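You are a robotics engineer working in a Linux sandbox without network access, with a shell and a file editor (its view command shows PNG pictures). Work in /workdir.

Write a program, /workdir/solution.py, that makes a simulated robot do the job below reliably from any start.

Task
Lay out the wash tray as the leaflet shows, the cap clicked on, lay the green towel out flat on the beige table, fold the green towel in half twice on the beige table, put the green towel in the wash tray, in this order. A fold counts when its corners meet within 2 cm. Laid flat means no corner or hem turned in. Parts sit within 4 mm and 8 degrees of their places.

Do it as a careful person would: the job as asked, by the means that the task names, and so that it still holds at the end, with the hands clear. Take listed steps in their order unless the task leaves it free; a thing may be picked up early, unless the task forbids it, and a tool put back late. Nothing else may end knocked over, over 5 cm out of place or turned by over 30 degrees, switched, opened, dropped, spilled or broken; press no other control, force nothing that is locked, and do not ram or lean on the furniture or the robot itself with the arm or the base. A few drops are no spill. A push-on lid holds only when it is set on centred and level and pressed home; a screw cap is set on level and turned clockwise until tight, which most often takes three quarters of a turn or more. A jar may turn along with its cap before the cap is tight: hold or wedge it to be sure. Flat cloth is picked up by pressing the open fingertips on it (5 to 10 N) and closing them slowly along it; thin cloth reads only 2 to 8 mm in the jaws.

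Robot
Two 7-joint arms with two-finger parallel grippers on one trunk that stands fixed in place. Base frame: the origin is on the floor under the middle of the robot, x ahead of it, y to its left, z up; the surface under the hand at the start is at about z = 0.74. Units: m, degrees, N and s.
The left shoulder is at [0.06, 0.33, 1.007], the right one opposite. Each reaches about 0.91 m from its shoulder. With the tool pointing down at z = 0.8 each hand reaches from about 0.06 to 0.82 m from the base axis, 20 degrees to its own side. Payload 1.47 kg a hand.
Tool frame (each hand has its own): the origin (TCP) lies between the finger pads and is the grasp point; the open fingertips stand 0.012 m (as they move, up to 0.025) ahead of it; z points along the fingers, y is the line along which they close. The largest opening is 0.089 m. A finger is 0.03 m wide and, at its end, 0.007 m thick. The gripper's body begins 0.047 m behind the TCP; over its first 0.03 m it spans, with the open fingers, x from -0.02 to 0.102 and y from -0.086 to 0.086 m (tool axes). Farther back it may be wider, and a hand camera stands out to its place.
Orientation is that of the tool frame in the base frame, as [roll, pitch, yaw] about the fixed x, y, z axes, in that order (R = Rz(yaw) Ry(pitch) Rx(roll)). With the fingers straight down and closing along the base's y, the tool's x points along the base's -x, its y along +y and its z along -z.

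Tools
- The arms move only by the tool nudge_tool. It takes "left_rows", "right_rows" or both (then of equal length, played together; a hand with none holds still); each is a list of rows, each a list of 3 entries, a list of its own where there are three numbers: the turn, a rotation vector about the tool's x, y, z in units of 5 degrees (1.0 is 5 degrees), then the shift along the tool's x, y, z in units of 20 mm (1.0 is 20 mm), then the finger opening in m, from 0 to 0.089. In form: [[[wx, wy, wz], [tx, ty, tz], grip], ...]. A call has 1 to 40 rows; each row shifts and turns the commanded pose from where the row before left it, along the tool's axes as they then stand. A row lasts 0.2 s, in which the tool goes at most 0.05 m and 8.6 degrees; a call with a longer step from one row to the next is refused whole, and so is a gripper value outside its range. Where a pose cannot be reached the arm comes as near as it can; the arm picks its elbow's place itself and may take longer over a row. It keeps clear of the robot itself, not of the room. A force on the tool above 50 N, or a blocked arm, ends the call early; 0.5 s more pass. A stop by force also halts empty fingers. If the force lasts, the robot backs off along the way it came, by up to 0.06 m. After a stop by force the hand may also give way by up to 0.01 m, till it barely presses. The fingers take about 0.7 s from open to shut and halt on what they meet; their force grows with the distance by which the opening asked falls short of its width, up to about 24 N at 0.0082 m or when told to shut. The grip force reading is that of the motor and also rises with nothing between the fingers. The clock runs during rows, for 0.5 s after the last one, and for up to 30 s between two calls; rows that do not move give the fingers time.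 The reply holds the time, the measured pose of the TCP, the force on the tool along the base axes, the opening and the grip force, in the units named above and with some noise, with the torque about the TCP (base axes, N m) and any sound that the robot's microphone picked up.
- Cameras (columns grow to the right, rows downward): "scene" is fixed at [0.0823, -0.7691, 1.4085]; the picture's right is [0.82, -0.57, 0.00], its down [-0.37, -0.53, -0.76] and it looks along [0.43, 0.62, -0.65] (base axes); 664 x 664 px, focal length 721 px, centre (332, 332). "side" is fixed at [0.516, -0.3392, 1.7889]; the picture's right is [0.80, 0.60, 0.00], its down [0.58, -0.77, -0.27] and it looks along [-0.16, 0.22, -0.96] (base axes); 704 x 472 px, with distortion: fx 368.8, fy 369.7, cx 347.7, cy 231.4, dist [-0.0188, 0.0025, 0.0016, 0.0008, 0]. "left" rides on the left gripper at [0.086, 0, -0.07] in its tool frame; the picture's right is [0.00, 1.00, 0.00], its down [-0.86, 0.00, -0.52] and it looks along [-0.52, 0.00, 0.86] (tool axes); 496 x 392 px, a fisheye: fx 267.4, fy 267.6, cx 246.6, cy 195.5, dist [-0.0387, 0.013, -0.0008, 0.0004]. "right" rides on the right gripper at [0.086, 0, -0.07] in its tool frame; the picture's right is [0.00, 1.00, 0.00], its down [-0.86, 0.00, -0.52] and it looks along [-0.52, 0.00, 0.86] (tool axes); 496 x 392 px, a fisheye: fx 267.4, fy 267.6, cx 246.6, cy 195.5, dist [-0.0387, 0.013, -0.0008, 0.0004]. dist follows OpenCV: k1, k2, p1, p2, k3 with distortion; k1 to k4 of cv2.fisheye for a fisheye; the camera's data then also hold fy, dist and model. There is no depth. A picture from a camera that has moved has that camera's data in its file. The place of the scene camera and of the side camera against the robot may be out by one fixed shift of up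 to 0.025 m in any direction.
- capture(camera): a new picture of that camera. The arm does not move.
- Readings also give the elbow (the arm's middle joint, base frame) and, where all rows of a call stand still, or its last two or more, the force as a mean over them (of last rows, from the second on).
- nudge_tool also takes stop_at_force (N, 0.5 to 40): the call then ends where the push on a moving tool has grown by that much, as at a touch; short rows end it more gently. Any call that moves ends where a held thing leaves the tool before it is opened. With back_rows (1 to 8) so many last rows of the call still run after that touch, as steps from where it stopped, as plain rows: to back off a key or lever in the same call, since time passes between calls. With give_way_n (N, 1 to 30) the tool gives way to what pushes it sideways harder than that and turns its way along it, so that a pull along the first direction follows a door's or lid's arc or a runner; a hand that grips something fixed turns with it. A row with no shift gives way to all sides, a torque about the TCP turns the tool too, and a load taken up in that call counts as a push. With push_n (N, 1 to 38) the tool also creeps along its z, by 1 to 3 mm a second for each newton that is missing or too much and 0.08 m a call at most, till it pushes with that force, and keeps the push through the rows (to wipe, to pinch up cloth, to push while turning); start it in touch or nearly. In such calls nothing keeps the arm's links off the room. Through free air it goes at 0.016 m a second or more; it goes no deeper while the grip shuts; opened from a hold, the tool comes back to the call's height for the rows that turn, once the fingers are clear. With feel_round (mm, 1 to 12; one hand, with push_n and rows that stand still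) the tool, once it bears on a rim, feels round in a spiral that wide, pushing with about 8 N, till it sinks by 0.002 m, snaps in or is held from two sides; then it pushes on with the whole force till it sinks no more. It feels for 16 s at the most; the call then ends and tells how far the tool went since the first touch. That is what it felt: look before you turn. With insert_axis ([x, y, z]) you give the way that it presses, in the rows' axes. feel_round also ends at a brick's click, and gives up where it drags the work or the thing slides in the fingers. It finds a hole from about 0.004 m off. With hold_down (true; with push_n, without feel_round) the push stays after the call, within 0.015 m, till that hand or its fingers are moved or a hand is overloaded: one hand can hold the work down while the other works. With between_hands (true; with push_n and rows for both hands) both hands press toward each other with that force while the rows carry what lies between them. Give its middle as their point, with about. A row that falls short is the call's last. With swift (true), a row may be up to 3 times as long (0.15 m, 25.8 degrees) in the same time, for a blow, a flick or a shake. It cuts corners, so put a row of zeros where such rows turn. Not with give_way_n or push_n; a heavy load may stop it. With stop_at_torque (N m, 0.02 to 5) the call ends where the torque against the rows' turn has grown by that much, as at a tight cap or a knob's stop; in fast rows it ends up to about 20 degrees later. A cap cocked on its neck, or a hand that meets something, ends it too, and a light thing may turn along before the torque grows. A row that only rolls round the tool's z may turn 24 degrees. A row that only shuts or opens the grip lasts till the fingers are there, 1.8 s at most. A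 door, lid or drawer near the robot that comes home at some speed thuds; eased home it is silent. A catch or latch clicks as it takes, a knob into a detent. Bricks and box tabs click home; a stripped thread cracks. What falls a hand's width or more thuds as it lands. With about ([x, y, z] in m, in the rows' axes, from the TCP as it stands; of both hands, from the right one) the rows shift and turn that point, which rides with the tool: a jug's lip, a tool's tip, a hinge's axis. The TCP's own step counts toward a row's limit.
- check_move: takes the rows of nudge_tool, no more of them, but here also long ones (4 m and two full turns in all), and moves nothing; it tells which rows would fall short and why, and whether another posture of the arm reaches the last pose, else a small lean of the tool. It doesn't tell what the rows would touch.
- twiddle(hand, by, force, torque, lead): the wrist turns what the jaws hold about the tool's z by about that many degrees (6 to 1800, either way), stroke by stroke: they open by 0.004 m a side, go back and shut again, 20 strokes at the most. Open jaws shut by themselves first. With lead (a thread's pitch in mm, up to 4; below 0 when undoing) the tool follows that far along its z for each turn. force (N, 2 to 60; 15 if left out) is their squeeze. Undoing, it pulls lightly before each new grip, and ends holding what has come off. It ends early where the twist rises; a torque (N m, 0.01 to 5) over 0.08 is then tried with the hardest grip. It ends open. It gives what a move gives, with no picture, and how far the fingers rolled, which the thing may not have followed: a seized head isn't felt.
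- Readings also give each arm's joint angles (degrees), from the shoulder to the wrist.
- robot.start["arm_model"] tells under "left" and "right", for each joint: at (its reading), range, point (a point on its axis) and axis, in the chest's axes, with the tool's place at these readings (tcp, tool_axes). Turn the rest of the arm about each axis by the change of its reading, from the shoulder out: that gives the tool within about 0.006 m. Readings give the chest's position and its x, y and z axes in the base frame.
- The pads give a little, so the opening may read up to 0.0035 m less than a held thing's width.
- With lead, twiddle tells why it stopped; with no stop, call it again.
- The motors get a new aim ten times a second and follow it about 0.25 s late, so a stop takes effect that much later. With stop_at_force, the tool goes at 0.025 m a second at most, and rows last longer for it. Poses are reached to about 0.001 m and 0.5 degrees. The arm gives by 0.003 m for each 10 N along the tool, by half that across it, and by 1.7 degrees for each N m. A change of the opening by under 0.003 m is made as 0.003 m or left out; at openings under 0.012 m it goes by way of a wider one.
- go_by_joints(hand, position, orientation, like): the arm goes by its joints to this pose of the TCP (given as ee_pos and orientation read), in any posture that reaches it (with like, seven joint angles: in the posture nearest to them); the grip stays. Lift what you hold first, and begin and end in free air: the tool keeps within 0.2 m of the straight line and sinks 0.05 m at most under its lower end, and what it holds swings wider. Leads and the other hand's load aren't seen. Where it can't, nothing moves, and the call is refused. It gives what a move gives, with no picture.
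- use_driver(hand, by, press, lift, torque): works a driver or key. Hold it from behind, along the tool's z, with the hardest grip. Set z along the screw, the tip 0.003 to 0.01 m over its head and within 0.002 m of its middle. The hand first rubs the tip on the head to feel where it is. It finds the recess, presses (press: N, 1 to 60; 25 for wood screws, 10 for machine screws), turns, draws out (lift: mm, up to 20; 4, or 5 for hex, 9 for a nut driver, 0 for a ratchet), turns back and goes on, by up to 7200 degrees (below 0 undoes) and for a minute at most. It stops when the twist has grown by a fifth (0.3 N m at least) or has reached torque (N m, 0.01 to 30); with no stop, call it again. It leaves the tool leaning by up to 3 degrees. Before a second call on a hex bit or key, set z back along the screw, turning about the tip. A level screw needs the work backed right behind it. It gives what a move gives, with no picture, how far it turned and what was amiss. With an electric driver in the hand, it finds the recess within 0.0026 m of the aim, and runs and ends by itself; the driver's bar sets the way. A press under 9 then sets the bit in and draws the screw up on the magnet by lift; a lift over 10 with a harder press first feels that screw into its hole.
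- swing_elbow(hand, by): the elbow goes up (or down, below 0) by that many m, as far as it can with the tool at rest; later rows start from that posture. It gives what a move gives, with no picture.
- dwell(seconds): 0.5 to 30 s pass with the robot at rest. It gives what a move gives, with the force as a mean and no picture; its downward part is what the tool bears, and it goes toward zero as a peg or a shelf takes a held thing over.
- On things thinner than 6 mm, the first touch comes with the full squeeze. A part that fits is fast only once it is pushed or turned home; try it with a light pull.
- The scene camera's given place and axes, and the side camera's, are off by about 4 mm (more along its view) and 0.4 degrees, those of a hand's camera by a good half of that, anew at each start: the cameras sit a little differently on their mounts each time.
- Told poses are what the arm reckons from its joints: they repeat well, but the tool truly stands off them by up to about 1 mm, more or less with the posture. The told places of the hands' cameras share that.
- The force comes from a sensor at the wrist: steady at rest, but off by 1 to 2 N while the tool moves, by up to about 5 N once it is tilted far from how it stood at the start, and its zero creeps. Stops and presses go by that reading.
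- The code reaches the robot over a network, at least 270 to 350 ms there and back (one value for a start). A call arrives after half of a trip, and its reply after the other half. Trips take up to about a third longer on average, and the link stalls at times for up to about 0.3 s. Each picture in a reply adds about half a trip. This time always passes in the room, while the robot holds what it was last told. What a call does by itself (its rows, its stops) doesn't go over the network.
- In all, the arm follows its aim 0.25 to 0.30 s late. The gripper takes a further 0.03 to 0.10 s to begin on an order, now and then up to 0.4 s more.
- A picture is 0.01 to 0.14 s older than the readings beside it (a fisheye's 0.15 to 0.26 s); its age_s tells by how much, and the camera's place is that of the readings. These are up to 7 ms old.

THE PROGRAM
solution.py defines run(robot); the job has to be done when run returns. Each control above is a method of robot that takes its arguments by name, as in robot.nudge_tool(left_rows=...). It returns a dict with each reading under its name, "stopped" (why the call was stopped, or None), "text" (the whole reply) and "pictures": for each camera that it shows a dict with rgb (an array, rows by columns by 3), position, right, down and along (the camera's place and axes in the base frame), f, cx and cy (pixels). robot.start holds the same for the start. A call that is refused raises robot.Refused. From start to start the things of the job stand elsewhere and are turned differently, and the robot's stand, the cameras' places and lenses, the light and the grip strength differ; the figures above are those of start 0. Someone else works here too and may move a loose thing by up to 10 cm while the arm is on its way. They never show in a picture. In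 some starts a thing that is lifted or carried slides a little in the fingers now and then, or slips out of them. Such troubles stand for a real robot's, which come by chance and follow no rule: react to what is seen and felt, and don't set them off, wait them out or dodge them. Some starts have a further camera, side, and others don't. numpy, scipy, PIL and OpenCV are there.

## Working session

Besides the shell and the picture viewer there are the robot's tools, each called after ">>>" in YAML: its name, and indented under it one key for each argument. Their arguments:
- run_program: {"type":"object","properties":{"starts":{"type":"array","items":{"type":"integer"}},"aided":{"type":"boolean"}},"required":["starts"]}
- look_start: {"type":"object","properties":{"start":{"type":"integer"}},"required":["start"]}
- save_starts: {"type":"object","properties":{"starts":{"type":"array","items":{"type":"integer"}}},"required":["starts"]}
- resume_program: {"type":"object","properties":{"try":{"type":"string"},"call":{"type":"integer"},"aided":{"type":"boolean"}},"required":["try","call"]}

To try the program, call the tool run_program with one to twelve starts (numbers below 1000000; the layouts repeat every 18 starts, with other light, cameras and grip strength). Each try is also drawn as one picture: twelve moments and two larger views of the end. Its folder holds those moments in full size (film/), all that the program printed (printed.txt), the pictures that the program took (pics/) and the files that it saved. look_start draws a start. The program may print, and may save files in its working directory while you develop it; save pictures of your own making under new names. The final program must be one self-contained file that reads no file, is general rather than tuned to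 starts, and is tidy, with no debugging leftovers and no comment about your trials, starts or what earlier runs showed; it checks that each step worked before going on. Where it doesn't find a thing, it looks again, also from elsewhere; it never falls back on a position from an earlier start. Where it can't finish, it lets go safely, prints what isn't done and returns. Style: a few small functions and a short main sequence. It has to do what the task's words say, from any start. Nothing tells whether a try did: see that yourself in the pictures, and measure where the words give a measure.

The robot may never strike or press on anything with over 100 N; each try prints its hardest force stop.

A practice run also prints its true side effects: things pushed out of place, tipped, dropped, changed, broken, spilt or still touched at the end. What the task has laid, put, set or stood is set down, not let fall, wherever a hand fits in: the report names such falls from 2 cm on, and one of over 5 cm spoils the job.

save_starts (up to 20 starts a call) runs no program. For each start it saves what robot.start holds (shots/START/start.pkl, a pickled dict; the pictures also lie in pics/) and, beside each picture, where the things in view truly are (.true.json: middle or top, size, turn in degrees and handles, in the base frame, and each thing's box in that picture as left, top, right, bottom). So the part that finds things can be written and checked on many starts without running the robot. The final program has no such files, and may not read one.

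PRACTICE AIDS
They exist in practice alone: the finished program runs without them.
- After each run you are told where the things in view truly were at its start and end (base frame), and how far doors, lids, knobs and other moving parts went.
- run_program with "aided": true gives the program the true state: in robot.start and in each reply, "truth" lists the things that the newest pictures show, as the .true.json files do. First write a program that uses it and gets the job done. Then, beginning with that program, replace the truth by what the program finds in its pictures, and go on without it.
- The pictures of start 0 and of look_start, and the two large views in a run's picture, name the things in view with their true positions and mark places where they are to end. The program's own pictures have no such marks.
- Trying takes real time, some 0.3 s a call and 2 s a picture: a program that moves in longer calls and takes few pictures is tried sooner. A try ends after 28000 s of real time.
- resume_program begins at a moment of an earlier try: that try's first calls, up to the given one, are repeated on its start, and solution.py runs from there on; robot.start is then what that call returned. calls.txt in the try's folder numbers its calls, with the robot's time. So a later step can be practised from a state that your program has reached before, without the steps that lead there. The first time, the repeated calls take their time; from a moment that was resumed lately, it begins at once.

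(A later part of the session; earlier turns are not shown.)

```bash
cd /workdir && cat src/head.py src/motion.py src/shapes.py src/room.py src/outline.py src/dev.py
```

```text
"""Lays out the wash tray, then spreads the towel, folds it twice and puts it in the tray."""
import itertools

import cv2
import numpy as np
from scipy import ndimage, optimize
from scipy.spatial import cKDTree
from scipy.spatial.transform import Rotation

TABLE = 0.74
DECK = 0.028
BAY = 0.006
OPEN = 0.089
SIDE = {"left": 1, "right": -1}
OTHER = {"left": "right", "right": "left"}
UP = np.array([0.0, 0.0, 1.0])


class Failed(Exception):
    """A step could not be done."""


# ---------------------------------------------------------------- geometry

def turn(axis, degrees):
    return Rotation.from_rotvec(np.radians(degrees) * np.asarray(axis, float)).as_matrix()


def heading(degrees):
    return np.array([np.cos(np.radians(degrees)), np.sin(np.radians(degrees))])


def bearing(vector):
    return np.degrees(np.arctan2(vector[1], vector[0]))


def wrap(degrees, period=360.0):
    return (degrees + period / 2) % period - period / 2


def unit(vector):
    return vector / max(np.linalg.norm(vector), 1e-9)


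def at(xy, height):
    """The point that lies so high over the table."""
    return np.array([xy[0], xy[1], TABLE + height])


def down(yaw, lean=0.0, toward=None):
    """Tool axes with the camera looking along yaw and the fingers down, or leaning toward a bearing."""
    way = heading(yaw if toward is None else toward)
    return turn([way[1], -way[0], 0], lean) @ turn(UP, yaw) @ np.diag([-1.0, 1.0, -1.0])


def fingertip(gap):
    """How far the fingertips stand ahead of the TCP at this opening."""
    return np.sqrt(0.055 ** 2 - (0.0355 - (OPEN - gap) / 2) ** 2) - 0.030


# ---------------------------------------------------------------- arms

class Kinematics:
    """One arm's geometry, for choosing poses and postures that it can take."""

    def __init__(self, start, hand):
        model, chest = start["arm_model"][hand], np.array(start["chest position"])
        self.side, self.zero, self.limits = SIDE[hand], np.array(model["at"]), np.array(model["range"])
        self.points, self.axes = np.array(model["point"]) + chest, np.array(model["axis"])
        self.tcp, self.tool = np.array(model["tcp"]) + chest, np.array(model["tool_axes"]).T
        self.shoulder = self.points[0]

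    def forward(self, joints):
        turns = Rotation.from_rotvec(self.axes * np.radians(joints - self.zero)[:, None]).as_matrix()
        rot, shift, points, axes = np.eye(3), np.zeros(3), [], []
        for point, axis, step in zip(self.points, self.axes, turns):
            points.append(rot @ point + shift)
            axes.append(rot @ axis)
            rot, shift = rot @ step, shift + rot @ (point - step @ point)
        return rot @ self.tcp + shift, rot @ self.tool, np.array(points), np.array(axes)

    def solve(self, place, axes, margin=10.0):
        """Joint angles with the elbow straight up, or None where a joint would come near its end."""
        swing = -self.side * bearing(place - 0.25 * axes[:, 2] - self.shoulder)
        roll = wrap(swing - 180 + self.side * bearing([axes[1, 1], -axes[0, 1]]))
        joints, free = np.array([swing, 15, 0, 95, 0, 70, roll]), [0, 1, 3, 4, 5, 6]
        for _ in range(30):
            tcp, tool, points, hinges = self.forward(joints)
            error = np.r_[place - tcp, 0.2 * Rotation.from_matrix(axes @ tool.T).as_rotvec()]
            if np.linalg.norm(error) < 5e-4:
                joints[6] = wrap(joints[6])
                fits = np.all(np.abs(joints - self.limits.mean(1)) < np.ptp(self.limits, axis=1) / 2 - margin)
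                return joints if fits and joints[3] > 30 else None
            jacobian = np.c_[np.cross(hinges, tcp - points), 0.2 * hinges][free].T
            step = np.linalg.solve(jacobian.T @ jacobian + 1e-4 * np.eye(6), jacobian.T @ error)
            joints[free] += np.degrees(step) / max(1.0, np.abs(step).max() / 0.5)
        return None


class Arms:
    """Moves the hands through waypoints in the base frame and keeps the newest readings."""

    def __init__(self, robot):
        self.robot, self.now = robot, robot.start
        self.model = {hand: Kinematics(robot.start, hand) for hand in SIDE}
        self.grip = {hand: OPEN for hand in SIDE}

    def place(self, hand):
        return np.array(self.now[hand + "_ee_pos"])

    def axes(self, hand):
        return Rotation.from_euler("xyz", self.now[hand + "_orientation"], degrees=True).as_matrix()

    def joints(self, hand):
        return np.array(self.now[hand + "_joint angles"])

    def gap(self, hand):
        return self.now[hand + "_finger_gap"]

    def force(self, hand):
        return np.array(self.now.get(hand + "_mean force", self.now[hand + "_force"]))

    def follow(self, waypoints, speed=0.2, least=1, **options):
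        """Runs waypoints {hand: (place, axes, grip)}, None meaning unchanged; True if nothing stopped them."""
        state = {hand: (self.place(hand), self.axes(hand), self.grip[hand]) for point in waypoints for hand in point}
        rows = {hand: [] for hand in state}
        for point in waypoints:
            goal = {hand: tuple(old if new is None else new for old, new in zip(was, point.get(hand, was)))
                    for hand, was in state.items()}
            spin = {hand: Rotation.from_matrix(state[hand][1].T @ goal[hand][1]).as_rotvec(degrees=True) for hand in state}
            count = int(np.ceil(max(max(np.linalg.norm(goal[hand][0] - state[hand][0]) / (0.2 * speed),
                                        np.linalg.norm(spin[hand]) / 8.4, least) for hand in state)))
            for hand, (place, axes, grip) in state.items():
                for k in range(count):
                    along = axes @ Rotation.from_rotvec(spin[hand] * k / count, degrees=True).as_matrix()
                    shift = along.T @ (goal[hand][0] - place) / count
                    opening = np.clip(grip + (goal[hand][2] - grip) * (k + 1) / count, 0, OPEN)
                    rows[hand].append([(spin[hand] / count / 5).tolist(), (shift / 0.02).tolist(), float(opening)])
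            state = goal
        for first in range(0, max(map(len, rows.values())), 40):
            chunk = {hand: rows[hand][first:first + 40] for hand in rows}
            self.now = self.robot.nudge_tool(**{hand + "_rows": chunk[hand] for hand in chunk}, **options)
            self.grip.update({hand: chunk[hand][-1][2] for hand in chunk})
            if self.now["stopped"] or "out of reach" in self.now["text"]:
                return False
        return True

    def move(self, hand, place=None, axes=None, grip=None, **options):
        return self.follow([{hand: (place, axes, grip)}], **options)

    def reaches(self, hand, poses):
        return all(self.model[hand].solve(*pose) is not None for pose in poses)

    def route(self, hand, start, places, axes):
        """Poses through the places while the tool turns from start to axes the way its wrist allows."""
        model = self.model[hand]
        first, last = model.solve(*start, margin=0.0), model.solve(places[-1], axes, margin=0.0)
        corners = np.array([start[0], *places])
        run = np.r_[0, np.cumsum(np.linalg.norm(np.diff(corners, axis=0), axis=1) + 1e-6)]
        whole = Rotation.from_matrix(axes @ start[1].T).as_rotvec(degrees=True)
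        if first is not None and last is not None:
            roll = SIDE[hand] * (last[6] - last[0] - first[6] + first[0])
            if abs(roll - whole[2]) > 180:
                whole *= 1 - 360 / np.linalg.norm(whole)
        shares = np.unique(np.r_[np.linspace(0, 1, 13), run / run[-1]].round(3))[1:]
        return [(np.array([np.interp(share * run[-1], run, c) for c in corners.T]),
                 Rotation.from_rotvec(whole * share, degrees=True).as_matrix() @ start[1]) for share in shares]

    def swing(self, hand, place, axes):
        """Goes to a pose in free air by the joints, ending with the elbow up."""
        joints = self.model[hand].solve(place, axes, margin=3.0)
        if joints is None:
            return False
        try:
            self.now = self.robot.go_by_joints(hand=hand, position=place.tolist(), like=joints.tolist(),
                                               orientation=Rotation.from_matrix(axes).as_euler("xyz", degrees=True).tolist())
        except self.robot.Refused:
            return False
        return not self.now["stopped"]


TRAY = Shape("wood", 0.306, 0.290, 0.0005, [(0, 0), (0.028, 0)])
DISH = Shape("white grey", 0.090, 0.058, 0.006, [(0, 0.003), (0.0175, 0)])
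SOAP = Shape("pink", 0.074, 0.044, 0.008, [(0, 0.007), (0.002, 0.002), (0.007, 0), (0.019, 0), (0.024, 0.002), (0.026, 0.007)])
SCRUBBER = Shape("orange", 0.076, 0.032, 0.005, [(0.014, 0.002), (0.017, 0), (0.026, 0), (0.030, 0.003)])
BOTTLE = Shape("yellow", 0.050, 0.050, 0.025, [(0, 0.002), (0.003, 0), (0.074, 0), (0.106, 0.012)])
CAP = Shape("white grey", 0.033, 0.033, 0.0165, [(0, 0), (0.021, 0), (0.023, 0.002)])


# ---------------------------------------------------------------- the work place

# how high a thing of each colour may stand over the table
TALLEST = {"table": -1, "white": 0.27, "grey": 0.07, "dark": 1, "wood": 0.03, "green": 0.08, "pink": 0.16,
           "magenta": 0.16, "orange": 0.04, "yellow": 0.11, "blue": 0.14}
HIGH = TABLE + 0.27
PARK = {"left": (np.array([0.36, 0.40, 1.10]), down(35, -15)), "right": (np.array([0.36, -0.40, 1.10]), down(-35, -15))}


def obstacles(views):
    """Points of a 1 cm grid that stand on the table and that every view shows as filled by something."""
    grid = np.moveaxis(np.mgrid[0.15:1.05:0.01, -0.7:0.8:0.01, TABLE + 0.01:TABLE + 0.275:0.01], 0, -1)
    filled, seen = np.ones(grid.shape[:3], bool), np.zeros(grid.shape[:3])
    for view in views:
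        points = grid[filled]
        pixels = view.pixels(points)
        shown = sample(view.clear, pixels) > 0.99
        tallest = ndimage.maximum_filter(np.array([TALLEST[name] for name in NAMES], np.float32)[view.labels], 3)
        seen[filled] += shown
        filled[filled.copy()] = ~shown | (sample(tallest, pixels) > points[:, 2] - TABLE - 0.005)
    filled &= seen >= 3
    for level in range(1, filled.shape[2]):
        below = ndimage.binary_closing(filled[..., level - 1], np.ones((3, 3))) | filled[..., level - 1]
        filled[..., level] &= below | np.roll(below, 1, 0)
    return grid[filled]


def hand_spheres(gap):
    """The gripper as spheres [x, y, z, radius] in the tool frame."""
    half = [(0.007, gap / 2 + 0.005, 0.012, 0.008), (-0.007, gap / 2 + 0.005, 0.012, 0.008), (0, gap / 2 + 0.008, -0.015, 0.015),
            (0, gap / 2 + 0.02, -0.045, 0.018), (0, gap / 2 + 0.03, -0.065, 0.016),
            (0, 0.018, -0.075, 0.036), (0, 0.018, -0.11, 0.036), (0, 0.015, -0.14, 0.038)]
    middle = [(-0.042, 0, -0.098, 0.024), (0.088, 0, -0.075, 0.022), (0.06, 0, -0.11, 0.012), (0, 0, -0.18, 0.045), (0, 0, -0.24, 0.055)]
    return np.vstack([half, np.array(half) * [1, -1, 1, 1], middle])


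class Bench(Arms):
    """The robot together with what it has seen of the table."""

    def __init__(self, robot):
        super().__init__(robot)
        self.mount = {hand: np.zeros(6) for hand in SIDE}
        self.beige = {hand: View(robot.start["pictures"][hand]).beige for hand in SIDE}
        self.views, self.tray, self.clutter = [], None, None

    def look(self, hand):
        return View(self.robot.capture(camera=hand)["pictures"][hand], self.mount[hand], self.beige[hand])

    def travel(self, hand, place, axes, grip=None):
        """Takes an empty hand up, over and down to a pose."""
        here, high = self.place(hand), HIGH
        if np.linalg.norm(here - place) < 0.07 and Rotation.from_matrix(axes @ self.axes(hand).T).magnitude() < 0.3:
            return self.move(hand, place, axes, grip)
        if here[2] < high - 0.01:
            self.move(hand, self.over(hand, here, self.axes(hand), high), speed=0.24)
        above = self.over(hand, place, axes, high)
        if not self.swing(hand, above, axes):
            self.park(OTHER[hand])
            if not self.swing(hand, above, axes):
                return False
        if np.linalg.norm(above - place) > 0.002 or grip is not None and abs(grip - self.grip[hand]) > 0.002:
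            return self.move(hand, place, axes, grip, speed=0.24)
        return True

    def over(self, hand, place, axes, height):
        """A place at that height over the given one, drawn toward the shoulder as far as the arm needs it."""
        inward = unit((self.model[hand].shoulder - place) * [1, 1, 0])
        for shift in np.arange(0, 0.2, 0.02):
            above = np.r_[place[:2], max(place[2], height)] + shift * inward
            if self.model[hand].solve(above, axes, margin=3.0) is not None:
                return above
        return np.r_[place[:2], max(place[2], height)]

    def park(self, hand):
        place, axes = PARK[hand]
        if np.linalg.norm(self.place(hand) - place) > 0.02:
            if self.place(hand)[2] < HIGH - 0.01:
                self.move(hand, self.over(hand, self.place(hand), self.axes(hand), HIGH), speed=0.24)
            self.swing(hand, place, axes)

    def survey(self, shift=0.0):
        """Pictures of the whole table from both hands, and the clutter that they show."""
        self.views = []
        for hand, far in (("left", 0.22), ("right", -0.13)):
            self.park(OTHER[hand])
            for place, axes in ((np.array([0.43, SIDE[hand] * 0.05 + shift, 1.09]), down(-SIDE[hand] * 10, -12)),
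                                (np.array([0.69, far + shift, 1.09]), down(180, 25, 0)), PARK[hand]):
                if self.travel(hand, place, axes, OPEN):
                    self.views.append(self.look(hand))
        self.clutter = obstacles(self.views)

    def measure_tray(self):
        """Finds the tray and uses it to calibrate the right hand's camera."""
        for shift in (0.0, -0.06, 0.06):
            self.survey(shift)
            pose, agreement = find(TRAY, self.views)
            if agreement > 0.3:
                break
        else:
            raise Failed("the wash tray was not found")
        pose[3] = wrap(pose[3], 90)
        own = self.views[-3:]
        for yaw, height, ahead in ((-90, 0.15, 0.10), (-180, 0.24, 0.08), (-270, 0.15, 0.10)):
            place, axes = posed(np.array([ahead, 0, height]), pose), down(yaw + pose[3], -8)
            if self.travel("right", place, axes):
                own.append(self.look("right"))
        self.mount["right"], self.tray = calibrate(TRAY, pose, own)
        self.views += own[3:]
        self.clutter = obstacles(self.views)

    def in_tray(self, x, y, height=0.0):
        return posed(np.array([x, y, height]), self.tray)

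    def on_table(self, pose):
        x, y = (pose[:2] - self.tray[:2]) @ turn(UP, self.tray[3])[:2, :2]
        return -0.19 < x < 0.5 and -0.2 < y < 0.85


def room(tree, poses, gap, load=np.zeros((0, 3))):
    """The least distance from the gripper, and from points that it carries, to the points of a tree."""
    spheres = np.vstack([hand_spheres(gap), np.c_[load, np.zeros(len(load))]])
    centres = np.array([place + spheres[:, :3] @ axes.T for place, axes in poses])
    over_table = np.where(spheres[:, 3] > 0.015, centres[..., 2] - TABLE, 1.0)
    return (np.minimum(tree.query(centres, distance_upper_bound=0.12)[0], over_table) - spheres[:, 3]).min()


# ---------------------------------------------------------------- the towel in pictures

SHORT, LONG = 0.270, 0.397
CELL = 0.002


class Tip:
    """A corner of the towel's outline: its place, the ways of its two sides, and the bearing it points at."""

    def __init__(self, ring, index):
        self.end, self.sides, anchors = ring[index], [], []
        for way in (1, -1):
            points = ring[(index + way * np.arange(6, 28)) % len(ring)]
            side = np.linalg.svd(points - points.mean(0))[2][0]
            self.sides.append(side * np.sign(side @ (points.mean(0) - self.end)))
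            anchors.append(points.mean(0))
        self.angle = np.degrees(np.arccos(np.clip(self.sides[0] @ self.sides[1], -1, 1)))
        self.out = bearing(-self.sides[0] - self.sides[1])
        meeting = anchors[0] + self.sides[0] * np.linalg.lstsq(np.c_[self.sides[0], -self.sides[1]], anchors[1] - anchors[0], rcond=None)[0][0]
        self.blunt = np.linalg.norm(meeting - self.end)
        self.place = meeting if self.blunt < 0.007 else self.end

    def inside(self, depth):
        return self.end - depth * np.clip(90 / self.angle, 0.9, 1.15) * heading(self.out)

    def aim(self, other):
        """How many degrees its nearer side points past another tip."""
        return min(abs(wrap(bearing(other.place - self.place) - bearing(side))) for side in self.sides)


class Outline:
    """The towel's outline in a view, laid onto the table round the origin."""

    def __init__(self, view, origin, height=0.004):
        self.grid = np.moveaxis(np.mgrid[-0.26:0.32:CELL, -0.2:0.68:CELL], 0, -1) + origin
        pixels = view.pixels(np.dstack([self.grid, np.full(self.grid.shape[:2], TABLE + height)]))
        green, white = (np.uint8(sample(view.mask(name), pixels) > 0.5) for name in ("green", "white"))
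        green = cv2.morphologyEx(green, cv2.MORPH_OPEN, np.ones((3, 3)))
        self.stripe = white & cv2.dilate(green, np.ones((17, 17)))
        mask = cv2.morphologyEx(green | self.stripe, cv2.MORPH_CLOSE, np.ones((5, 5)))
        contours = cv2.findContours(mask, cv2.RETR_EXTERNAL, cv2.CHAIN_APPROX_NONE)[0]
        contour = max(contours, key=cv2.contourArea, default=np.zeros((1, 1, 2), np.int32))
        self.mask = cv2.drawContours(np.zeros_like(mask), [contour], 0, 1, -1)
        self.area, self.tips = self.mask.sum() * CELL ** 2, []
        if self.area > 0.003:
            self.centre = self.grid[self.mask > 0].mean(0)
            self.shade = sample(view.tint[..., 2], pixels)
            self.find_tips(self.grid[contour[:, 0, 1], contour[:, 0, 0]])

    def find_tips(self, points):
        points = ndimage.gaussian_filter1d(points, 1.0, axis=0, mode="wrap")
        run = np.r_[0, np.cumsum(np.linalg.norm(np.diff(points, axis=0), axis=1))]
        self.ring = ring = np.stack([np.interp(np.arange(0, run[-1], CELL), run, c) for c in points.T], 1)
        before, after = ring - np.roll(ring, 14, 0), np.roll(ring, -14, 0) - ring
        bend = wrap(bearing(after.T) - bearing(before.T))
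        bend *= np.sign(bend.sum())
        peaks = np.flatnonzero((bend > 40) & (bend == ndimage.maximum_filter1d(bend, 31, mode="wrap")))
        self.tips = [Tip(ring, index) for index in peaks]

    def creases(self):
        """How strongly light and shade vary on the cloth; a flat towel is even."""
        plain = cv2.erode(self.mask & ~cv2.dilate(self.stripe, np.ones((5, 5))), np.ones((5, 5))).astype(np.float32)
        fine, coarse = (cv2.GaussianBlur(self.shade * plain, (0, 0), size) / (cv2.GaussianBlur(plain, (0, 0), size) + 1e-6) for size in (1.5, 8))
        return np.abs(fine - coarse) * plain

    def stripe_slant(self):
        """1 if the stripe runs from near right to far left, -1 if the other way."""
        points = self.grid[(self.stripe & self.mask) > 0]
        return -1 if len(points) > 30 and np.cov(points.T)[0, 1] < 0 else 1

    def long_edges(self):
        """Pairs of tips that look like the ends of a long edge lying on top, where the stripe ends midway, each with its doubt."""
        pairs, stripe = [], self.grid[(self.stripe & self.mask) > 0]
        for a, b in itertools.combinations(self.tips, 2):
            length = np.linalg.norm(a.place - b.place)
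            doubts = sorted(abs(p.angle - 90) / 20 + p.aim(q) / 12 + p.blunt / 0.01 for p, q in ((a, b), (b, a)))
            aside = 0.0
            if len(stripe) > 30:
                offsets = stripe - (a.place + b.place) / 2
                over = np.percentile(offsets @ heading(bearing(a.place - b.place) + 90), [2, 98])
                aside = max(np.linalg.norm(offsets, axis=1).min(), min(-over[0], over[1]) - 0.01)
            if 0.32 < length < 0.425 and doubts[0] < 3.5 and max(a.angle, b.angle) < 120 and aside < 0.045:
                pairs.append((abs(length - LONG) / 0.04 + doubts[0] + 0.3 * doubts[1] + aside / 0.02, a, b))
        return sorted(pairs, key=lambda pair: pair[0])

    def corners(self, depth, length):
        """The corners {hand: (near, far)} if the outline is about a rectangle of that size across the robot, else None."""
        if len(self.tips) < 4:
            return None
        corners = {hand: [max(self.tips, key=lambda tip: tip.place @ [way, SIDE[hand]]) for way in (-1, 1)] for hand in SIDE}
        misses = [far.place - near.place - [depth, 0] for near, far in corners.values()]
        misses += [(left.place - right.place - [0, length])[::-1] for left, right in zip(corners["left"], corners["right"])]
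        return corners if np.all(np.abs(misses) < [0.03, 0.06]) else None


# ---- development only
import pickle, time
np.set_printoptions(precision=4, suppress=True, linewidth=200)
_LOG = open('log.txt', 'w')
def print(*a, **k):
    _LOG.write(' '.join(str(x) for x in a) + '\n'); _LOG.flush()
note = print; _T0 = time.time()
class Spy:
    def __init__(s, robot):
        s._r = robot; s.start = robot.start; s.Refused = robot.Refused; s.n = 0; s.truth = {}; s._see(robot.start)
        pickle.dump({a: b for a, b in robot.start.items() if a != 'text'}, open('start.pkl', 'wb'))
    def _see(s, r):
        for t in r.get('truth') or []:
            key = t['name'] + (' top' if t['name'] == 'wash tray' and 'top' in t else '')
            old = s.truth.get(key); s.truth[key] = t
            if old and t['name'].split()[-1] in ('dish', 'soap', 'scrubber', 'cap', 'tray') + (('bottle',) if 'lotion' in key else ()) and 'centre' in t and (old['centre'], old.get('yaw'), old.get('tilt')) != (t['centre'], t.get('yaw'), t.get('tilt')):
                print('     TRUE', key, t['centre'], t.get('yaw'), t.get('tilt'))
            if key == 'green towel' and (not old or old['own_corners'] != t['own_corners']):
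                print('     TRUE towel', t['own_corners'], t['top_z'], t['lies_open'], {k: v for k, v in t.items() if k not in ('name', 'centre', 'corners', 'own_corners', 'top_z', 'lies_open', 'box')} or '')
    def __getattr__(s, name):
        f = getattr(s._r, name)
        def call(**k):
            t0 = time.time()
            try: r = f(**k)
            except s.Refused as e:
                print('   REFUSED', name, str(e)[:200]); raise
            s.n += 1
            if name == 'capture':
                pickle.dump(({a: b for a, b in r.items() if a != 'text'}), open('cap%03d.pkl' % s.n, 'wb'))
                print('  #%d capture %s real %.0f took %.1f' % (s.n, k['camera'], time.time() - _T0, time.time() - t0))
            elif 't' in r:
                hs = [h for h in SIDE if h + '_rows' in k or k.get('hand') == h]
                o = {a: b for a, b in k.items() if not a.endswith('_rows') and a not in ('hand', 'position', 'orientation', 'like')}
                extra = [l[:170] for l in r['text'].split('\n') if not l.startswith(('t:', 'left_', 'right_', 'chest', 'left joints allow', 'right joints allow', 'truth')) and 'as much as was asked' not in l]
                print('  #%d %.1f (%.1f) %s %s' % (s.n, r['t'], time.time() - t0, name[:5], o or ''), *['%s %s F%s g%.1f/%.0f q%s' % (h[0], r[h + '_ee_pos'], r.get(h + '_mean force', r[h + '_force']), r[h + '_finger_gap'] * 1000, r[h + '_grasp_force'], [int(x) for x in r[h + '_joint angles']]) for h in hs], 'STOP' if r['stopped'] else '', *extra)
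            s._see(r)
            return r
        return call
```

```bash
cd /workdir && cat src/cam.py
```

```text
# ---------------------------------------------------------------- pictures

# log(red/green), log(blue/green) and log brightness, each against the beige table
COLOURS = {
    "table": [(0, 0, 0), (0, 0.02, -0.5)],
    "white": [(-0.055, 0.13, 0.35), (-0.06, 0.14, -0.15)],
    "grey": [(-0.09, 0.18, -0.7)],
    "dark": [(0, 0.1, -1.5)],
    "wood": [(0.2, -0.11, -0.3), (0.27, -0.2, -0.9)],
    "green": [(-0.64, -0.15, -0.6), (-0.3, -0.05, -0.45), (-0.6, -0.1, -1.4)],
    "pink": [(0.38, 0.28, 0.1)],
    "magenta": [(0.58, 0.43, -0.55)],
    "orange": [(0.5, -0.55, -0.25), (0.62, -0.7, -0.7)],
    "yellow": [(0.13, -0.65, -0.2), (0.15, -1.2, -0.8)],
    "blue": [(-0.7, 0.65, -0.7)],
}
NAMES = list(COLOURS)
FINGER_ROWS = 335


def tint(rgb):
    logs = np.log(cv2.GaussianBlur(rgb.astype(np.float32), (0, 0), 1.0) + 4)
    return np.stack([logs[..., 0] - logs[..., 1], logs[..., 2] - logs[..., 1], logs.mean(-1)], -1)


def sample(image, pixels):
    """Reads an image between its pixels; 0 beyond its edge."""
    return ndimage.map_coordinates(image, [pixels[..., 1], pixels[..., 0]], order=1)


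class View:
    """A picture of a hand's fisheye camera: its geometry and the colour name of each pixel."""

    def __init__(self, picture, mount=np.zeros(6), beige=None):
        self.rgb = picture["rgb"]
        self.told = np.array(picture["position"], float), np.array([picture[k] for k in ("right", "down", "along")], float).T
        self.focal = np.array([picture["f"], picture["fy"]])
        self.centre = np.array([picture["cx"], picture["cy"]])
        self.lens = np.r_[picture["dist"][::-1], 1.0]
        self.remount(mount)
        self.tint = tint(self.rgb)
        self.beige = self.table_tint() if beige is None else beige
        self.tint -= self.beige
        shades = [(index, shade) for index, name in enumerate(NAMES) for shade in COLOURS[name]]
        distance = [(((self.tint - np.float32(shade)) * np.float32([1, 1, 0.16])) ** 2).sum(-1) for _, shade in shades]
        self.labels = np.array([index for index, _ in shades])[np.argmin(distance, 0)]
        self.labels[FINGER_ROWS:] = NAMES.index("dark")
        blocked = cv2.morphologyEx(self.mask("dark"), cv2.MORPH_OPEN, np.ones((9, 9)))
        self.clear = 1 - cv2.dilate(blocked, np.ones((7, 7)))

    def remount(self, mount):
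        """Corrects the told pose by a shift (m) and a turn (rad) along the camera's axes."""
        place, axes = self.told
        self.place, self.axes = place + axes @ mount[:3], axes @ Rotation.from_rotvec(mount[3:]).as_matrix()

    def table_tint(self):
        """The commonest light tint in front of the robot."""
        pixels = self.pixels(np.mgrid[0.3:0.8:0.01, -0.3:0.4:0.01, TABLE:TABLE + 0.001].reshape(3, -1).T).astype(int)
        columns, rows = pixels[np.all((pixels > 5) & (pixels < [490, 300]), 1)].T
        tints = self.tint[rows, columns][self.tint[rows, columns, 2] > 3.8]
        alike = np.linalg.norm(tints[::10, None, :2] - tints[:, :2], axis=2) < 0.03
        return np.median(tints[alike[alike.sum(1).argmax()]], 0)

    def mask(self, *names):
        return np.isin(self.labels, [NAMES.index(name) for name in names]).astype(np.float32)

    def pixels(self, points):
        local = (points - self.place) @ self.axes
        radius = np.hypot(local[..., 0], local[..., 1]) + 1e-12
        angle = np.minimum(np.arctan2(radius, local[..., 2]), 1.5)
        return self.centre + self.focal * local[..., :2] * (angle * np.polyval(self.lens, angle ** 2) / radius)[..., None]

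    def rays(self, pixels):
        flat = (np.asarray(pixels, float) - self.centre) / self.focal
        angle = radius = np.linalg.norm(flat, axis=-1) + 1e-12
        for _ in range(5):
            angle = radius / np.polyval(self.lens, angle ** 2)
        return np.concatenate([flat * (np.sin(angle) / radius)[..., None], np.cos(angle)[..., None]], -1) @ self.axes.T

    def ground(self, pixels, height=0.0):
        """Where the rays of these pixels come down to a height over the table."""
        rays = self.rays(pixels)
        return self.place + rays * ((TABLE + height - self.place[2]) / np.minimum(rays[..., 2], -1e-3))[..., None]


# ---------------------------------------------------------------- rigid things; a pose is [x, y, height of the foot, yaw]

class Shape:
    """A convex thing of one colour: a rounded rectangle, drawn in by some inset at each height."""

    def __init__(self, colours, length, width, radius, profile):
        self.colours, self.length, self.width = colours.split(), length, width
        self.height, self.round = profile[-1][0], radius * 2 >= length
        self.middle = (profile[0][0] + self.height) / 2
        ways = heading(np.arange(7.5, 360, 15)).T
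        centres = np.sign(ways) * (np.array([length, width]) / 2 - radius)
        self.points = np.vstack([np.c_[centres + ways * (radius - inset), np.full(len(ways), z)] for z, inset in profile])
        box = np.array(list(itertools.product(*(np.linspace(-0.5, 0.5, count) for count in (7, 5, 7)))))
        box = box[np.hypot(box[:, 0], box[:, 1]) < (0.57 if self.round else 1)]
        self.solid = (box + UP / 2) * [length, width, self.height]


def posed(points, pose):
    return points @ turn(UP, pose[3]).T + at(pose[:2], pose[2])


def outline(shape, pose, view, count=80):
    """Points of the shape that lie along its outline in a view, with their pixels and outward normals."""
    rays = posed(shape.points, pose) - view.place
    flat = rays[:, :2] / np.maximum(-rays[:, 2:], 1e-3)
    loop = cv2.convexHull(flat.astype(np.float32), returnPoints=False).ravel()
    loop = np.r_[loop, loop[0]]
    run = np.r_[0, np.cumsum(np.linalg.norm(np.diff(flat[loop], axis=0), axis=1))]
    points = np.stack([np.interp(np.linspace(0, run[-1], count, endpoint=False), run, c) for c in shape.points[loop].T], 1)
    pixels = view.pixels(posed(points, pose))
    normals = (np.roll(pixels, 1, 0) - np.roll(pixels, -1, 0))[:, ::-1] * [1, -1]
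    normals *= np.sign(np.sum(normals * (pixels - pixels.mean(0)))) / (np.linalg.norm(normals, axis=1, keepdims=True) + 1e-9)
    return points, pixels, normals


def edges(shape, pose, view, reach):
    """Outline points whose colour edge lies within reach (m), that edge's pixels, the normals, and how many were in sight."""
    points, pixels, normals = outline(shape, pose, view)
    span = max(2.5, reach * view.focal[0] / np.linalg.norm(at(pose[:2], pose[2]) - view.place))
    steps = np.arange(-span - 1, span + 1.01, 0.5)
    lines = pixels[:, None] + steps[:, None] * normals[:, None]
    profile = ndimage.gaussian_filter1d(sample(view.mask(*shape.colours), lines), 2.0, axis=1, mode="nearest")
    fall = profile[:, :-1] - profile[:, 1:]
    crossing = (profile[:, :-1] >= 0.5) & (profile[:, 1:] < 0.5)
    offsets = steps[:-1] + 0.5 * (profile[:, :-1] - 0.5) / np.maximum(fall, 1e-6)
    offset = offsets[np.arange(len(points)), np.where(crossing, np.abs(offsets), 1e9).argmin(1)]
    found = pixels + np.clip(offset, -99, 99)[:, None] * normals
    in_sight = (sample(view.clear, pixels) > 0.99) & ((pose[2] < 0.007) | (pose[2] + points[:, 2] > DECK))
    good = crossing.any(1) & in_sight & (sample(view.clear, found) > 0.99)
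    return points[good], found[good], normals[good], in_sight.sum()


def misfit(pose, views, matches):
    return np.concatenate([np.sum((view.pixels(posed(points, pose)) - found) * normals, 1)
                           for view, (points, found, normals, _) in zip(views, matches)])


def fit(shape, pose, views, free=(0, 1, 3), reaches=(0.015, 0.008, 0.004, 0.002)):
    """Fits the shape's outline to the views; gives the pose and the share of the outline that agrees."""
    pose, free = np.array(pose, float), [i for i in free if i != 3 or not shape.round]
    scale = np.array([0.001, 0.001, 0.001, 1.0])[free]

    def moved(change):
        return pose + np.bincount(free, change * scale, 4)

    for reach in reaches:
        matches = [edges(shape, pose, view, reach) for view in views]
        if sum(len(match[0]) for match in matches) < 15:
            return pose, 0.0
        pose = moved(optimize.least_squares(lambda change: np.r_[misfit(moved(change), views, matches), 0.05 * change],
                                            np.zeros(len(free)), loss="cauchy", f_scale=reach * 350, max_nfev=8).x)
    return pose, np.sum(np.abs(misfit(pose, views, matches)) < 2.2) / max(sum(match[3] for match in matches), 45)


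def find(shape, views, wanted=lambda pose: True, height=0.0):
    """The pose that agrees best with all views, starting from the blobs of the shape's colour in each."""
    tried, best = [], (None, 0.0)
    for view in views:
        mask = cv2.morphologyEx(view.mask(*shape.colours), cv2.MORPH_OPEN, np.ones((3, 3))).astype(np.uint8)
        for contour in cv2.findContours(mask, cv2.RETR_EXTERNAL, cv2.CHAIN_APPROX_NONE)[0]:
            centre, sides, yaw = cv2.minAreaRect(view.ground(contour[:, 0], height + shape.middle)[:, :2].astype(np.float32))
            pose = np.array([*centre, height, yaw + 90 * (sides[1] > sides[0])])
            sized = 0.5 * shape.width < min(sides) and max(sides) < 1.3 * shape.length + 2 * shape.height
            if not sized or not wanted(pose) or sum(np.linalg.norm(pose[:2] - old) < 0.01 for old in tried) > 1:
                continue
            tried.append(pose[:2])
            best = max(best, fit(shape, pose, views), key=lambda result: result[1])
    return best


def calibrate(shape, pose, views):
    """The camera's true seat on its mount, and the shape's pose, from views of it from several sides."""
    scale, state = np.r_[0.001, 0.001, 0, 0.2, [0.001] * 3, [0.002] * 3], np.zeros(10)

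    def errors(state, matches):
        for view in views:
            view.remount(state[4:] * scale[4:])
        return np.r_[misfit(pose + state[:4] * scale[:4], views, matches), 0.01 * state[:4], 0.7 * state[4:]]

    for reach in (0.01, 0.005, 0.003):
        matches = [edges(shape, pose + state[:4] * scale[:4], view, reach) for view in views]
        state = optimize.least_squares(errors, state, args=(matches,), loss="cauchy", f_scale=reach * 250).x
        errors(state, matches)
    return state[4:] * scale[4:], pose + state[:4] * scale[:4]
```

```bash
cd /workdir && cat src/parts.py; cat ea.py; cat build.sh; cat smoke.sh; cat fake.py | head -80
```

```text
# ---------------------------------------------------------------- the parts of the wash tray

def label_signs(pose, view):
    """For each degree round the bottle, how surely a view shows its white label (above 0) or its yellow wall."""
    pose, normals = fit(BOTTLE, pose, [view], reaches=(0.004, 0.002))[0], np.c_[heading(np.arange(360)).T, np.zeros(360)]
    ring = at(pose[:2], pose[2]) + 0.025 * normals + np.linspace(0.04, 0.062, 5)[:, None, None] * UP
    distance, pixels = np.linalg.norm(view.place - ring, axis=-1), view.pixels(ring)
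    facing = np.clip(np.sum((view.place - ring) * normals, -1) / distance - 0.2, 0, 1) * sample(view.clear, pixels)
    return np.sum(facing ** 2 / distance * np.clip(4 * sample(view.tint[..., 1], pixels) + 1.4, -1, 1), 0)


def label_bearing(signs):
    score = ndimage.uniform_filter1d(signs, 161, mode="wrap")
    return bearing(heading(np.flatnonzero(score > score.max() - 1e-4 * np.ptp(score))).sum(1))


class Part:
    """A loose part: how high over its foot the fingertips take it, and where it was last seen."""

    def __init__(self, name, shape, tips):
        self.name, self.shape, self.tips, self.pose, self.signs = name, shape, tips, None, np.zeros(360)

    def holds(self):
        """Ways to take it, upright ones first: the yaw against its own, the lean, and its width between the fingers."""
        shape = self.shape
        sides = [(yaw, shape.width) for yaw in range(0, 360, 20 if shape.round else 180)]
        sides += [(yaw, shape.length) for yaw in (90, 270) if not shape.round and shape.length < 0.08]
        return [(yaw, lean, width) for lean in (0, -15, 15, -30, 30, -42, -54) for yaw, width in sides]

    def grasp(self, pose, hold):
        yaw, lean, width = hold
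        axes = down(pose[3] + yaw, lean)
        pads = at(pose[:2], pose[2] + 0.006 + max(self.tips, 0.011 * bool(lean)))
        return pads + (0.006 - fingertip(width)) * axes[:, 2], axes

    def spot(self, views, wanted, heights=(0.0,)):
        """Takes its pose from the views, if they show it."""
        results = [] if self.pose is None else [fit(self.shape, self.pose, views)]
        for height in heights:
            if not any(agreement > 0.7 for _, agreement in results):
                results.append(find(self.shape, views, wanted, height))
        pose, agreement = max(results, key=lambda result: result[1])
        if agreement < 0.35:
            note("spot", self.name, "NOT FOUND", results)
            return False
        if self.shape is BOTTLE:
            stayed = self.pose is not None and np.linalg.norm(pose[:2] - self.pose[:2]) < 0.008
            self.signs = stayed * self.signs + sum(label_signs(pose, view) for view in views)
            pose[3] = label_bearing(self.signs)
        elif self.pose is not None:
            pose[3] = self.pose[3] + (0 if self.shape.round else wrap(pose[3] - self.pose[3], 180))
        note("spot", self.name, pose, round(agreement, 2))
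        self.pose = pose
        return True

    def off(self, goal):
        """How far it is from a pose: the shift in m, and the turn in degrees."""
        period = {BOTTLE: 360, CAP: 1e-6}.get(self.shape, 180)
        return np.linalg.norm(self.pose[:2] - goal[:2]), abs(wrap(self.pose[3] - goal[3], period))


class Layout:
    """Brings the parts to their places in the tray."""

    def __init__(self, bench):
        self.bench, self.placed = bench, []
        self.parts = [Part("soap dish", DISH, 0.010), Part("soap", SOAP, 0.014), Part("scrubber", SCRUBBER, 0.016),
                      Part("bottle", BOTTLE, 0.046), Part("cap", CAP, 0.005)]
        self.take_stock()

    def take_stock(self):
        """Finds the parts that are not yet placed in the bench's survey, and takes all parts out of its clutter."""
        bench = self.bench
        for part in self.parts:
            if part in self.placed or part.spot(bench.views, bench.on_table, (0.0, BAY, DECK)):
                beside = cKDTree(posed(part.shape.solid, part.pose)[:, :2]).query(bench.clutter[:, :2])[0] < 0.022
                bench.clutter = bench.clutter[~beside]

    def tree(self, without):
        things = [posed(part.shape.solid, part.pose) for part in self.parts if part is not without and part.pose is not None]
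        return cKDTree(np.vstack([self.bench.clutter, *things]))

    def goal(self, part):
        dish, _, _, bottle, _ = self.parts
        if part.shape is SOAP:
            return dish.pose + [0, 0, 0.004, 0]
        if part.shape is CAP:
            return bottle.pose + [0, 0, 0.086, 0]
        y, height, yaw = {DISH: (0.085, 0.020, 90), SCRUBBER: (-0.008, 0.018, 0), BOTTLE: (-0.0905, 0.008, 180)}[part.shape]
        return np.r_[self.bench.in_tray(0.1055, y)[:2], height, yaw + self.bench.tray[3]]

    def carries(self, tree, hand, part, hold, goals):
        """Ways to carry the part to one of the goals, low ones first, each with the room that it leaves."""
        bench, (start, axes) = self.bench, part.grasp(part.pose, hold)
        load = (posed(part.shape.solid[::2], part.pose) - start) @ axes
        for height, goal, via in itertools.product((0.015, 0.05, 0.08, 0.12, 0.18), goals, ([], [(0.09, 0.2)], [(-0.02, 0.2)])):
            end, turned = part.grasp(goal, hold)
            first, last = (place + UP * max(height - foot, 0.036 * (foot > 0)) for place, foot in ((start, part.pose[2]), (end, goal[2])))
            between = [bench.in_tray(*point, start[2] - TABLE - part.pose[2] + max(height, 0.05)) for point in via]
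            poses = [(first, axes)] + bench.route(hand, (first, axes), between + [last], turned)
            free = room(tree, poses, hold[2], load)
            if free > 0 and bench.reaches(hand, [(end, turned), poses[0]] + poses[::-2]):
                yield free, goal, poses

    def free_spots(self, tree, hand, part):
        """Poses on the table where the right hand can take the part upright."""
        shoulder = self.bench.model[hand].shoulder[:2]
        spots = [self.bench.in_tray(x, y, 0.01) for y in (0.23, 0.29, 0.35, 0.41) for x in (0.14, 0.08, 0.2, 0.02, -0.04)]
        spots.sort(key=lambda spot: -round(min(tree.query(spot)[0], 0.085), 2))
        return [np.r_[spot[:2], 0, part.pose[3] + bearing(spot[:2] - shoulder) - bearing(part.pose[:2] - shoulder) + extra]
                for spot in spots if self.bench.reaches("right", [(spot + 0.15 * UP, down(180))]) for extra in (0, 50, -50)][:9]

    def plans(self, part, direct):
        """Ways to move the part, to its place if direct and else to a free spot, each with the room that it leaves."""
        bench, tree = self.bench, self.tree(part)
        for hold, hand in itertools.product(part.holds(), ("right", "left")):
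            if direct and (hand == "left" or hold[1] or hold[2] > part.shape.width):
                continue
            place, axes = part.grasp(part.pose, hold)
            approach = [(place - back * axes[:, 2], axes) for back in (0, 0.03, 0.07, 0.11)]
            if not bench.reaches(hand, approach[::3]):
                continue
            free = room(tree, approach, min(hold[2] + 0.02, OPEN))
            if free < -0.02:
                continue
            turns = {BOTTLE: [0], CAP: range(0, 360, 90)}.get(part.shape, [0, 180])
            goals = [self.goal(part) + [0, 0, 0, yaw] for yaw in turns] if direct else self.free_spots(tree, hand, part)
            way = first_roomy(self.carries(tree, hand, part, hold, goals), 0.012)
            if way:
                yield min(free, way[0]), hand, hold, *way[1:]

    def plan(self, part):
        best = first_roomy(itertools.chain(self.plans(part, True), self.plans(part, False)), 0.008)
        note("plan", part.name, best and best[:4], best and best[4][0][0])
        if not best:
            raise Failed(f"the {part.name} is out of reach")
        return best[1:]

    def approach(self, part, hand, hold):
        """Comes down to the part, looking at it on the way; False if it is not where it was."""
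        bench, before = self.bench, part.pose
        bench.park(OTHER[hand])
        for back in (0.11, 0.05):
            place, axes = part.grasp(part.pose, hold)
            bench.travel(hand, place - back * axes[:, 2], axes, OPEN)
            if not part.spot([bench.look(hand)], lambda pose: np.linalg.norm(pose[:2] - before[:2]) < 0.16, [before[2]]):
                part.pose = None
                return False
            shift, twist = part.off(before)
            if shift > 0.012 or twist > 12:
                return False
        return True

    def pick(self, part, hand, hold):
        bench, (place, axes) = self.bench, part.grasp(part.pose, hold)
        bench.move(hand, place - 0.03 * axes[:, 2], axes, min(hold[2] + 0.02, OPEN), speed=0.1, least=2)
        bench.move(hand, place, axes, stop_at_force=5)
        if np.linalg.norm(bench.place(hand) - place) < 0.008:
            bench.move(hand, grip=hold[2] + 0.004, least=2)
            bench.move(hand, grip=hold[2] - 0.012, least=5)
            if abs(bench.gap(hand) - hold[2]) < 0.006:
                return True
        self.let_go(hand, hold[2])
        return False

    def let_go(self, hand, width):
        bench = self.bench
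        bench.move(hand, grip=min(width + 0.012, OPEN), least=3)
        bench.move(hand, bench.place(hand) - 0.05 * bench.axes(hand)[:, 2], speed=0.12)

    def sag(self, part, hand, hold):
        """How far the camera shows the part to hang below its intended seat in the fingers."""
        bench = self.bench
        yaw = bearing([bench.axes(hand)[1, 1], -bench.axes(hand)[0, 1]]) - hold[0]
        meant = np.r_[bench.place(hand) - part.grasp(np.array([0, 0, 0, yaw]), hold)[0], yaw]
        seen, agreement = fit(part.shape, meant, [bench.look(hand)], [2], (0.008, 0.004, 0.002))
        note("inhand", meant, seen - meant, round(agreement, 2))
        return meant[2] - seen[2] if agreement > 0.2 else np.nan

    def set_down(self, part, hand, hold, goal, slide):
        """Lowers the part till it bears and works it in where it has met a rim; True if it is down."""
        bench, (place, axes) = self.bench, part.grasp(goal, hold)
        if goal[2] > 0:
            bench.move(hand, place + (0.028 + slide) * UP, axes, speed=0.1)
        bench.move(hand, place - 0.008 * UP, axes, speed=0.015 if goal[2] > 0 else 0.025, stop_at_force=4)
        push = 28 if part.shape is CAP else 10
        for options in ({}, {"feel_round": 4}):
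            if goal[2] > 0 and bench.place(hand)[2] > place[2] + slide + (0.003 if options or part.shape is not CAP else -0.003):
                bench.move(hand, least=10, push_n=push, **options)
        note("down", bench.place(hand) - place, slide)
        return goal[2] == 0 or -0.006 < bench.place(hand)[2] - place[2] < slide + 0.004

    def shift(self, part):
        """Moves the part once: to its place if that can be done, else to a free spot."""
        bench = self.bench
        hand, hold, goal, poses = self.plan(part)
        if not self.approach(part, hand, hold) or not self.pick(part, hand, hold):
            return
        sag = self.sag(part, hand, hold) if goal[2] > 0 else np.nan
        while True:
            bench.follow([{hand: (*pose, None)} for pose in poses], speed=0.15)
            part.pose, part.signs = goal, 0.1 * np.roll(part.signs, round(goal[3] - part.pose[3]))
            if abs(bench.gap(hand) - hold[2]) > 0.006:
                part.pose = None
                break
            slide = np.nan_to_num(self.sag(part, hand, hold) - sag) if goal[2] > 0 else 0.0
            if self.set_down(part, hand, hold, goal, np.clip(slide, 0, 0.012)):
                break
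            tree = self.tree(part)
            way = first_roomy(self.carries(tree, hand, part, hold, self.free_spots(tree, hand, part)), 0.012)
            if not way:
                break
            _, goal, poses = way
        self.let_go(hand, hold[2])

    def seated(self, part):
        """Looks at the tray and the part from two sides and tells whether the part sits in its place."""
        bench, goal, views = self.bench, self.goal(part), []
        if part.off(goal)[0] > 0.02:
            return False
        for yaw in (-55, 55):
            if bench.travel("right", at(goal[:2] - 0.07 * heading(yaw), 0.16), down(yaw), OPEN):
                views.append(bench.look("right"))
        tray, agreement = fit(TRAY, bench.tray, views)
        note("tray", tray, agreement)
        bench.tray = tray if agreement > 0.3 else bench.tray
        if not part.spot(views, lambda pose: True, ()):
            part.pose = None
            return False
        shift, twist = part.off(self.goal(part))
        rise = fit(part.shape, part.pose, views, (0, 1, 2, 3))[0][2] - goal[2]
        note("seated", part.name, shift, twist, rise)
        return shift < 0.003 and twist < 5 and rise < 0.003

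    def put(self, part):
        for _ in range(12):
            if part.pose is None:
                self.bench.survey()
                self.take_stock()
            elif self.seated(part):
                return self.placed.append(part)
            elif part.pose is not None:
                self.shift(part)
        raise Failed(f"the {part.name} is not in its place")


def first_roomy(options, enough):
    """The first option whose room is enough, else the roomiest."""
    best = None
    for option in options:
        if option[0] >= enough:
            return option
        best = option if best is None or option[0] > best[0] else best
    return best


def run(robot):
    import traceback
    robot = Spy(robot); b = Bench(robot)
    try:
        b.measure_tray(); print('tray', b.tray, b.mount['right']*1000)
        L = Layout(b)
        for part in L.parts: L.put(part)
        b.park('right')
    except Exception:
        print(traceback.format_exc())
#!/bin/bash
# build.sh parts... -> solution.py
cd /workdir; cat "$@" > solution.py; python3 -m py_compile solution.py; date
#!/bin/bash
r=$1; shift
timeout 500 python3 fake.py $r "$r:<9" $(for p in $*; do echo $r:$p; done); grep -v '^  #\|TRUE\|ARC\|OPEN\|SEEN\|RESULT\|^pinch' /tmp/fk/log.txt | sed 's/np.float64//g; s/array//g; s/  */ /g; s/\(\.[0-9][0-9][0-9]\)[0-9]*/\1/g' | cut -c1-160 | tail -${N:-14}
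"""smoke test: kinematic stand-in that replays stored pictures. fake.py start run:n run:n ..."""
import sys, pickle, glob, os, numpy as np
from scipy.spatial.transform import Rotation as R
class Fake:
    class Refused(Exception): pass
    def __init__(s, start, pics):
        s.start = pickle.load(open(start, 'rb')); s.pics = pics; s.r = {k: v for k, v in s.start.items() if k not in ('pictures', 'truth')}; s.r.update(text='', stopped=None); s.truth = s.start.get('truth')
    def out(s): s.r['t'] += 1; return dict(s.r, truth=s.truth)
    def capture(s, camera):
        if camera == 'scene': return dict(pictures={'scene': s.start['pictures']['scene']}, truth=s.truth, text='')
        p = pickle.load(open(s.pics.pop(0) if len(s.pics) > 1 else s.pics[0], 'rb')); s.truth = p.get('truth') or s.truth
        return dict(p, pictures={camera: list(p['pictures'].values())[0]}, text='')
    def dwell(s, seconds): return s.out()
    def go_by_joints(s, hand, position, orientation, like):
        s.r[hand + '_ee_pos'] = position; s.r[hand + '_orientation'] = orientation; return s.out()
    def nudge_tool(s, **k):
        for h in ('left', 'right'):
            p = np.array(s.r[h + '_ee_pos']); A = R.from_euler('xyz', s.r[h + '_orientation'], degrees=True).as_matrix()
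            assert len(k.get(h + '_rows', [])) <= 40
            for w, t, g in k.get(h + '_rows', []):
                assert np.linalg.norm(w) * 5 <= 8.6 and np.linalg.norm(t) * .02 <= 0.05 * (1 + 2 * k.get("swift", 0)), (w, t)
                p = p + A @ np.array(t) * .02; A = A @ R.from_rotvec(np.array(w) * 5, degrees=True).as_matrix(); s.r[h + '_finger_gap'] = max(g, 0.005)
            p[2] = max(p[2], 0.767)
            s.r[h + '_ee_pos'] = p.round(4).tolist(); s.r[h + '_orientation'] = R.from_matrix(A).as_euler('xyz', degrees=True).tolist()
        return s.out()
if __name__ == '__main__':
    pics = []
    for a in sys.argv[2:]:
        run, n = a.split(':'); fs = sorted(glob.glob(f'/workdir/runs/{run}/cap*.pkl'))
        pics += fs[:int(n[1:])] if n[0] == '<' else [f'/workdir/runs/{run}/cap{int(n):03d}.pkl']
    os.makedirs('/tmp/fk', exist_ok=True); os.chdir('/tmp/fk'); g = {}
    exec(compile(open('/workdir/solution.py').read(), 'solution.py', 'exec'), g); g['run'](Fake(f'/workdir/runs/{sys.argv[1]}/start.pkl', pics))
```

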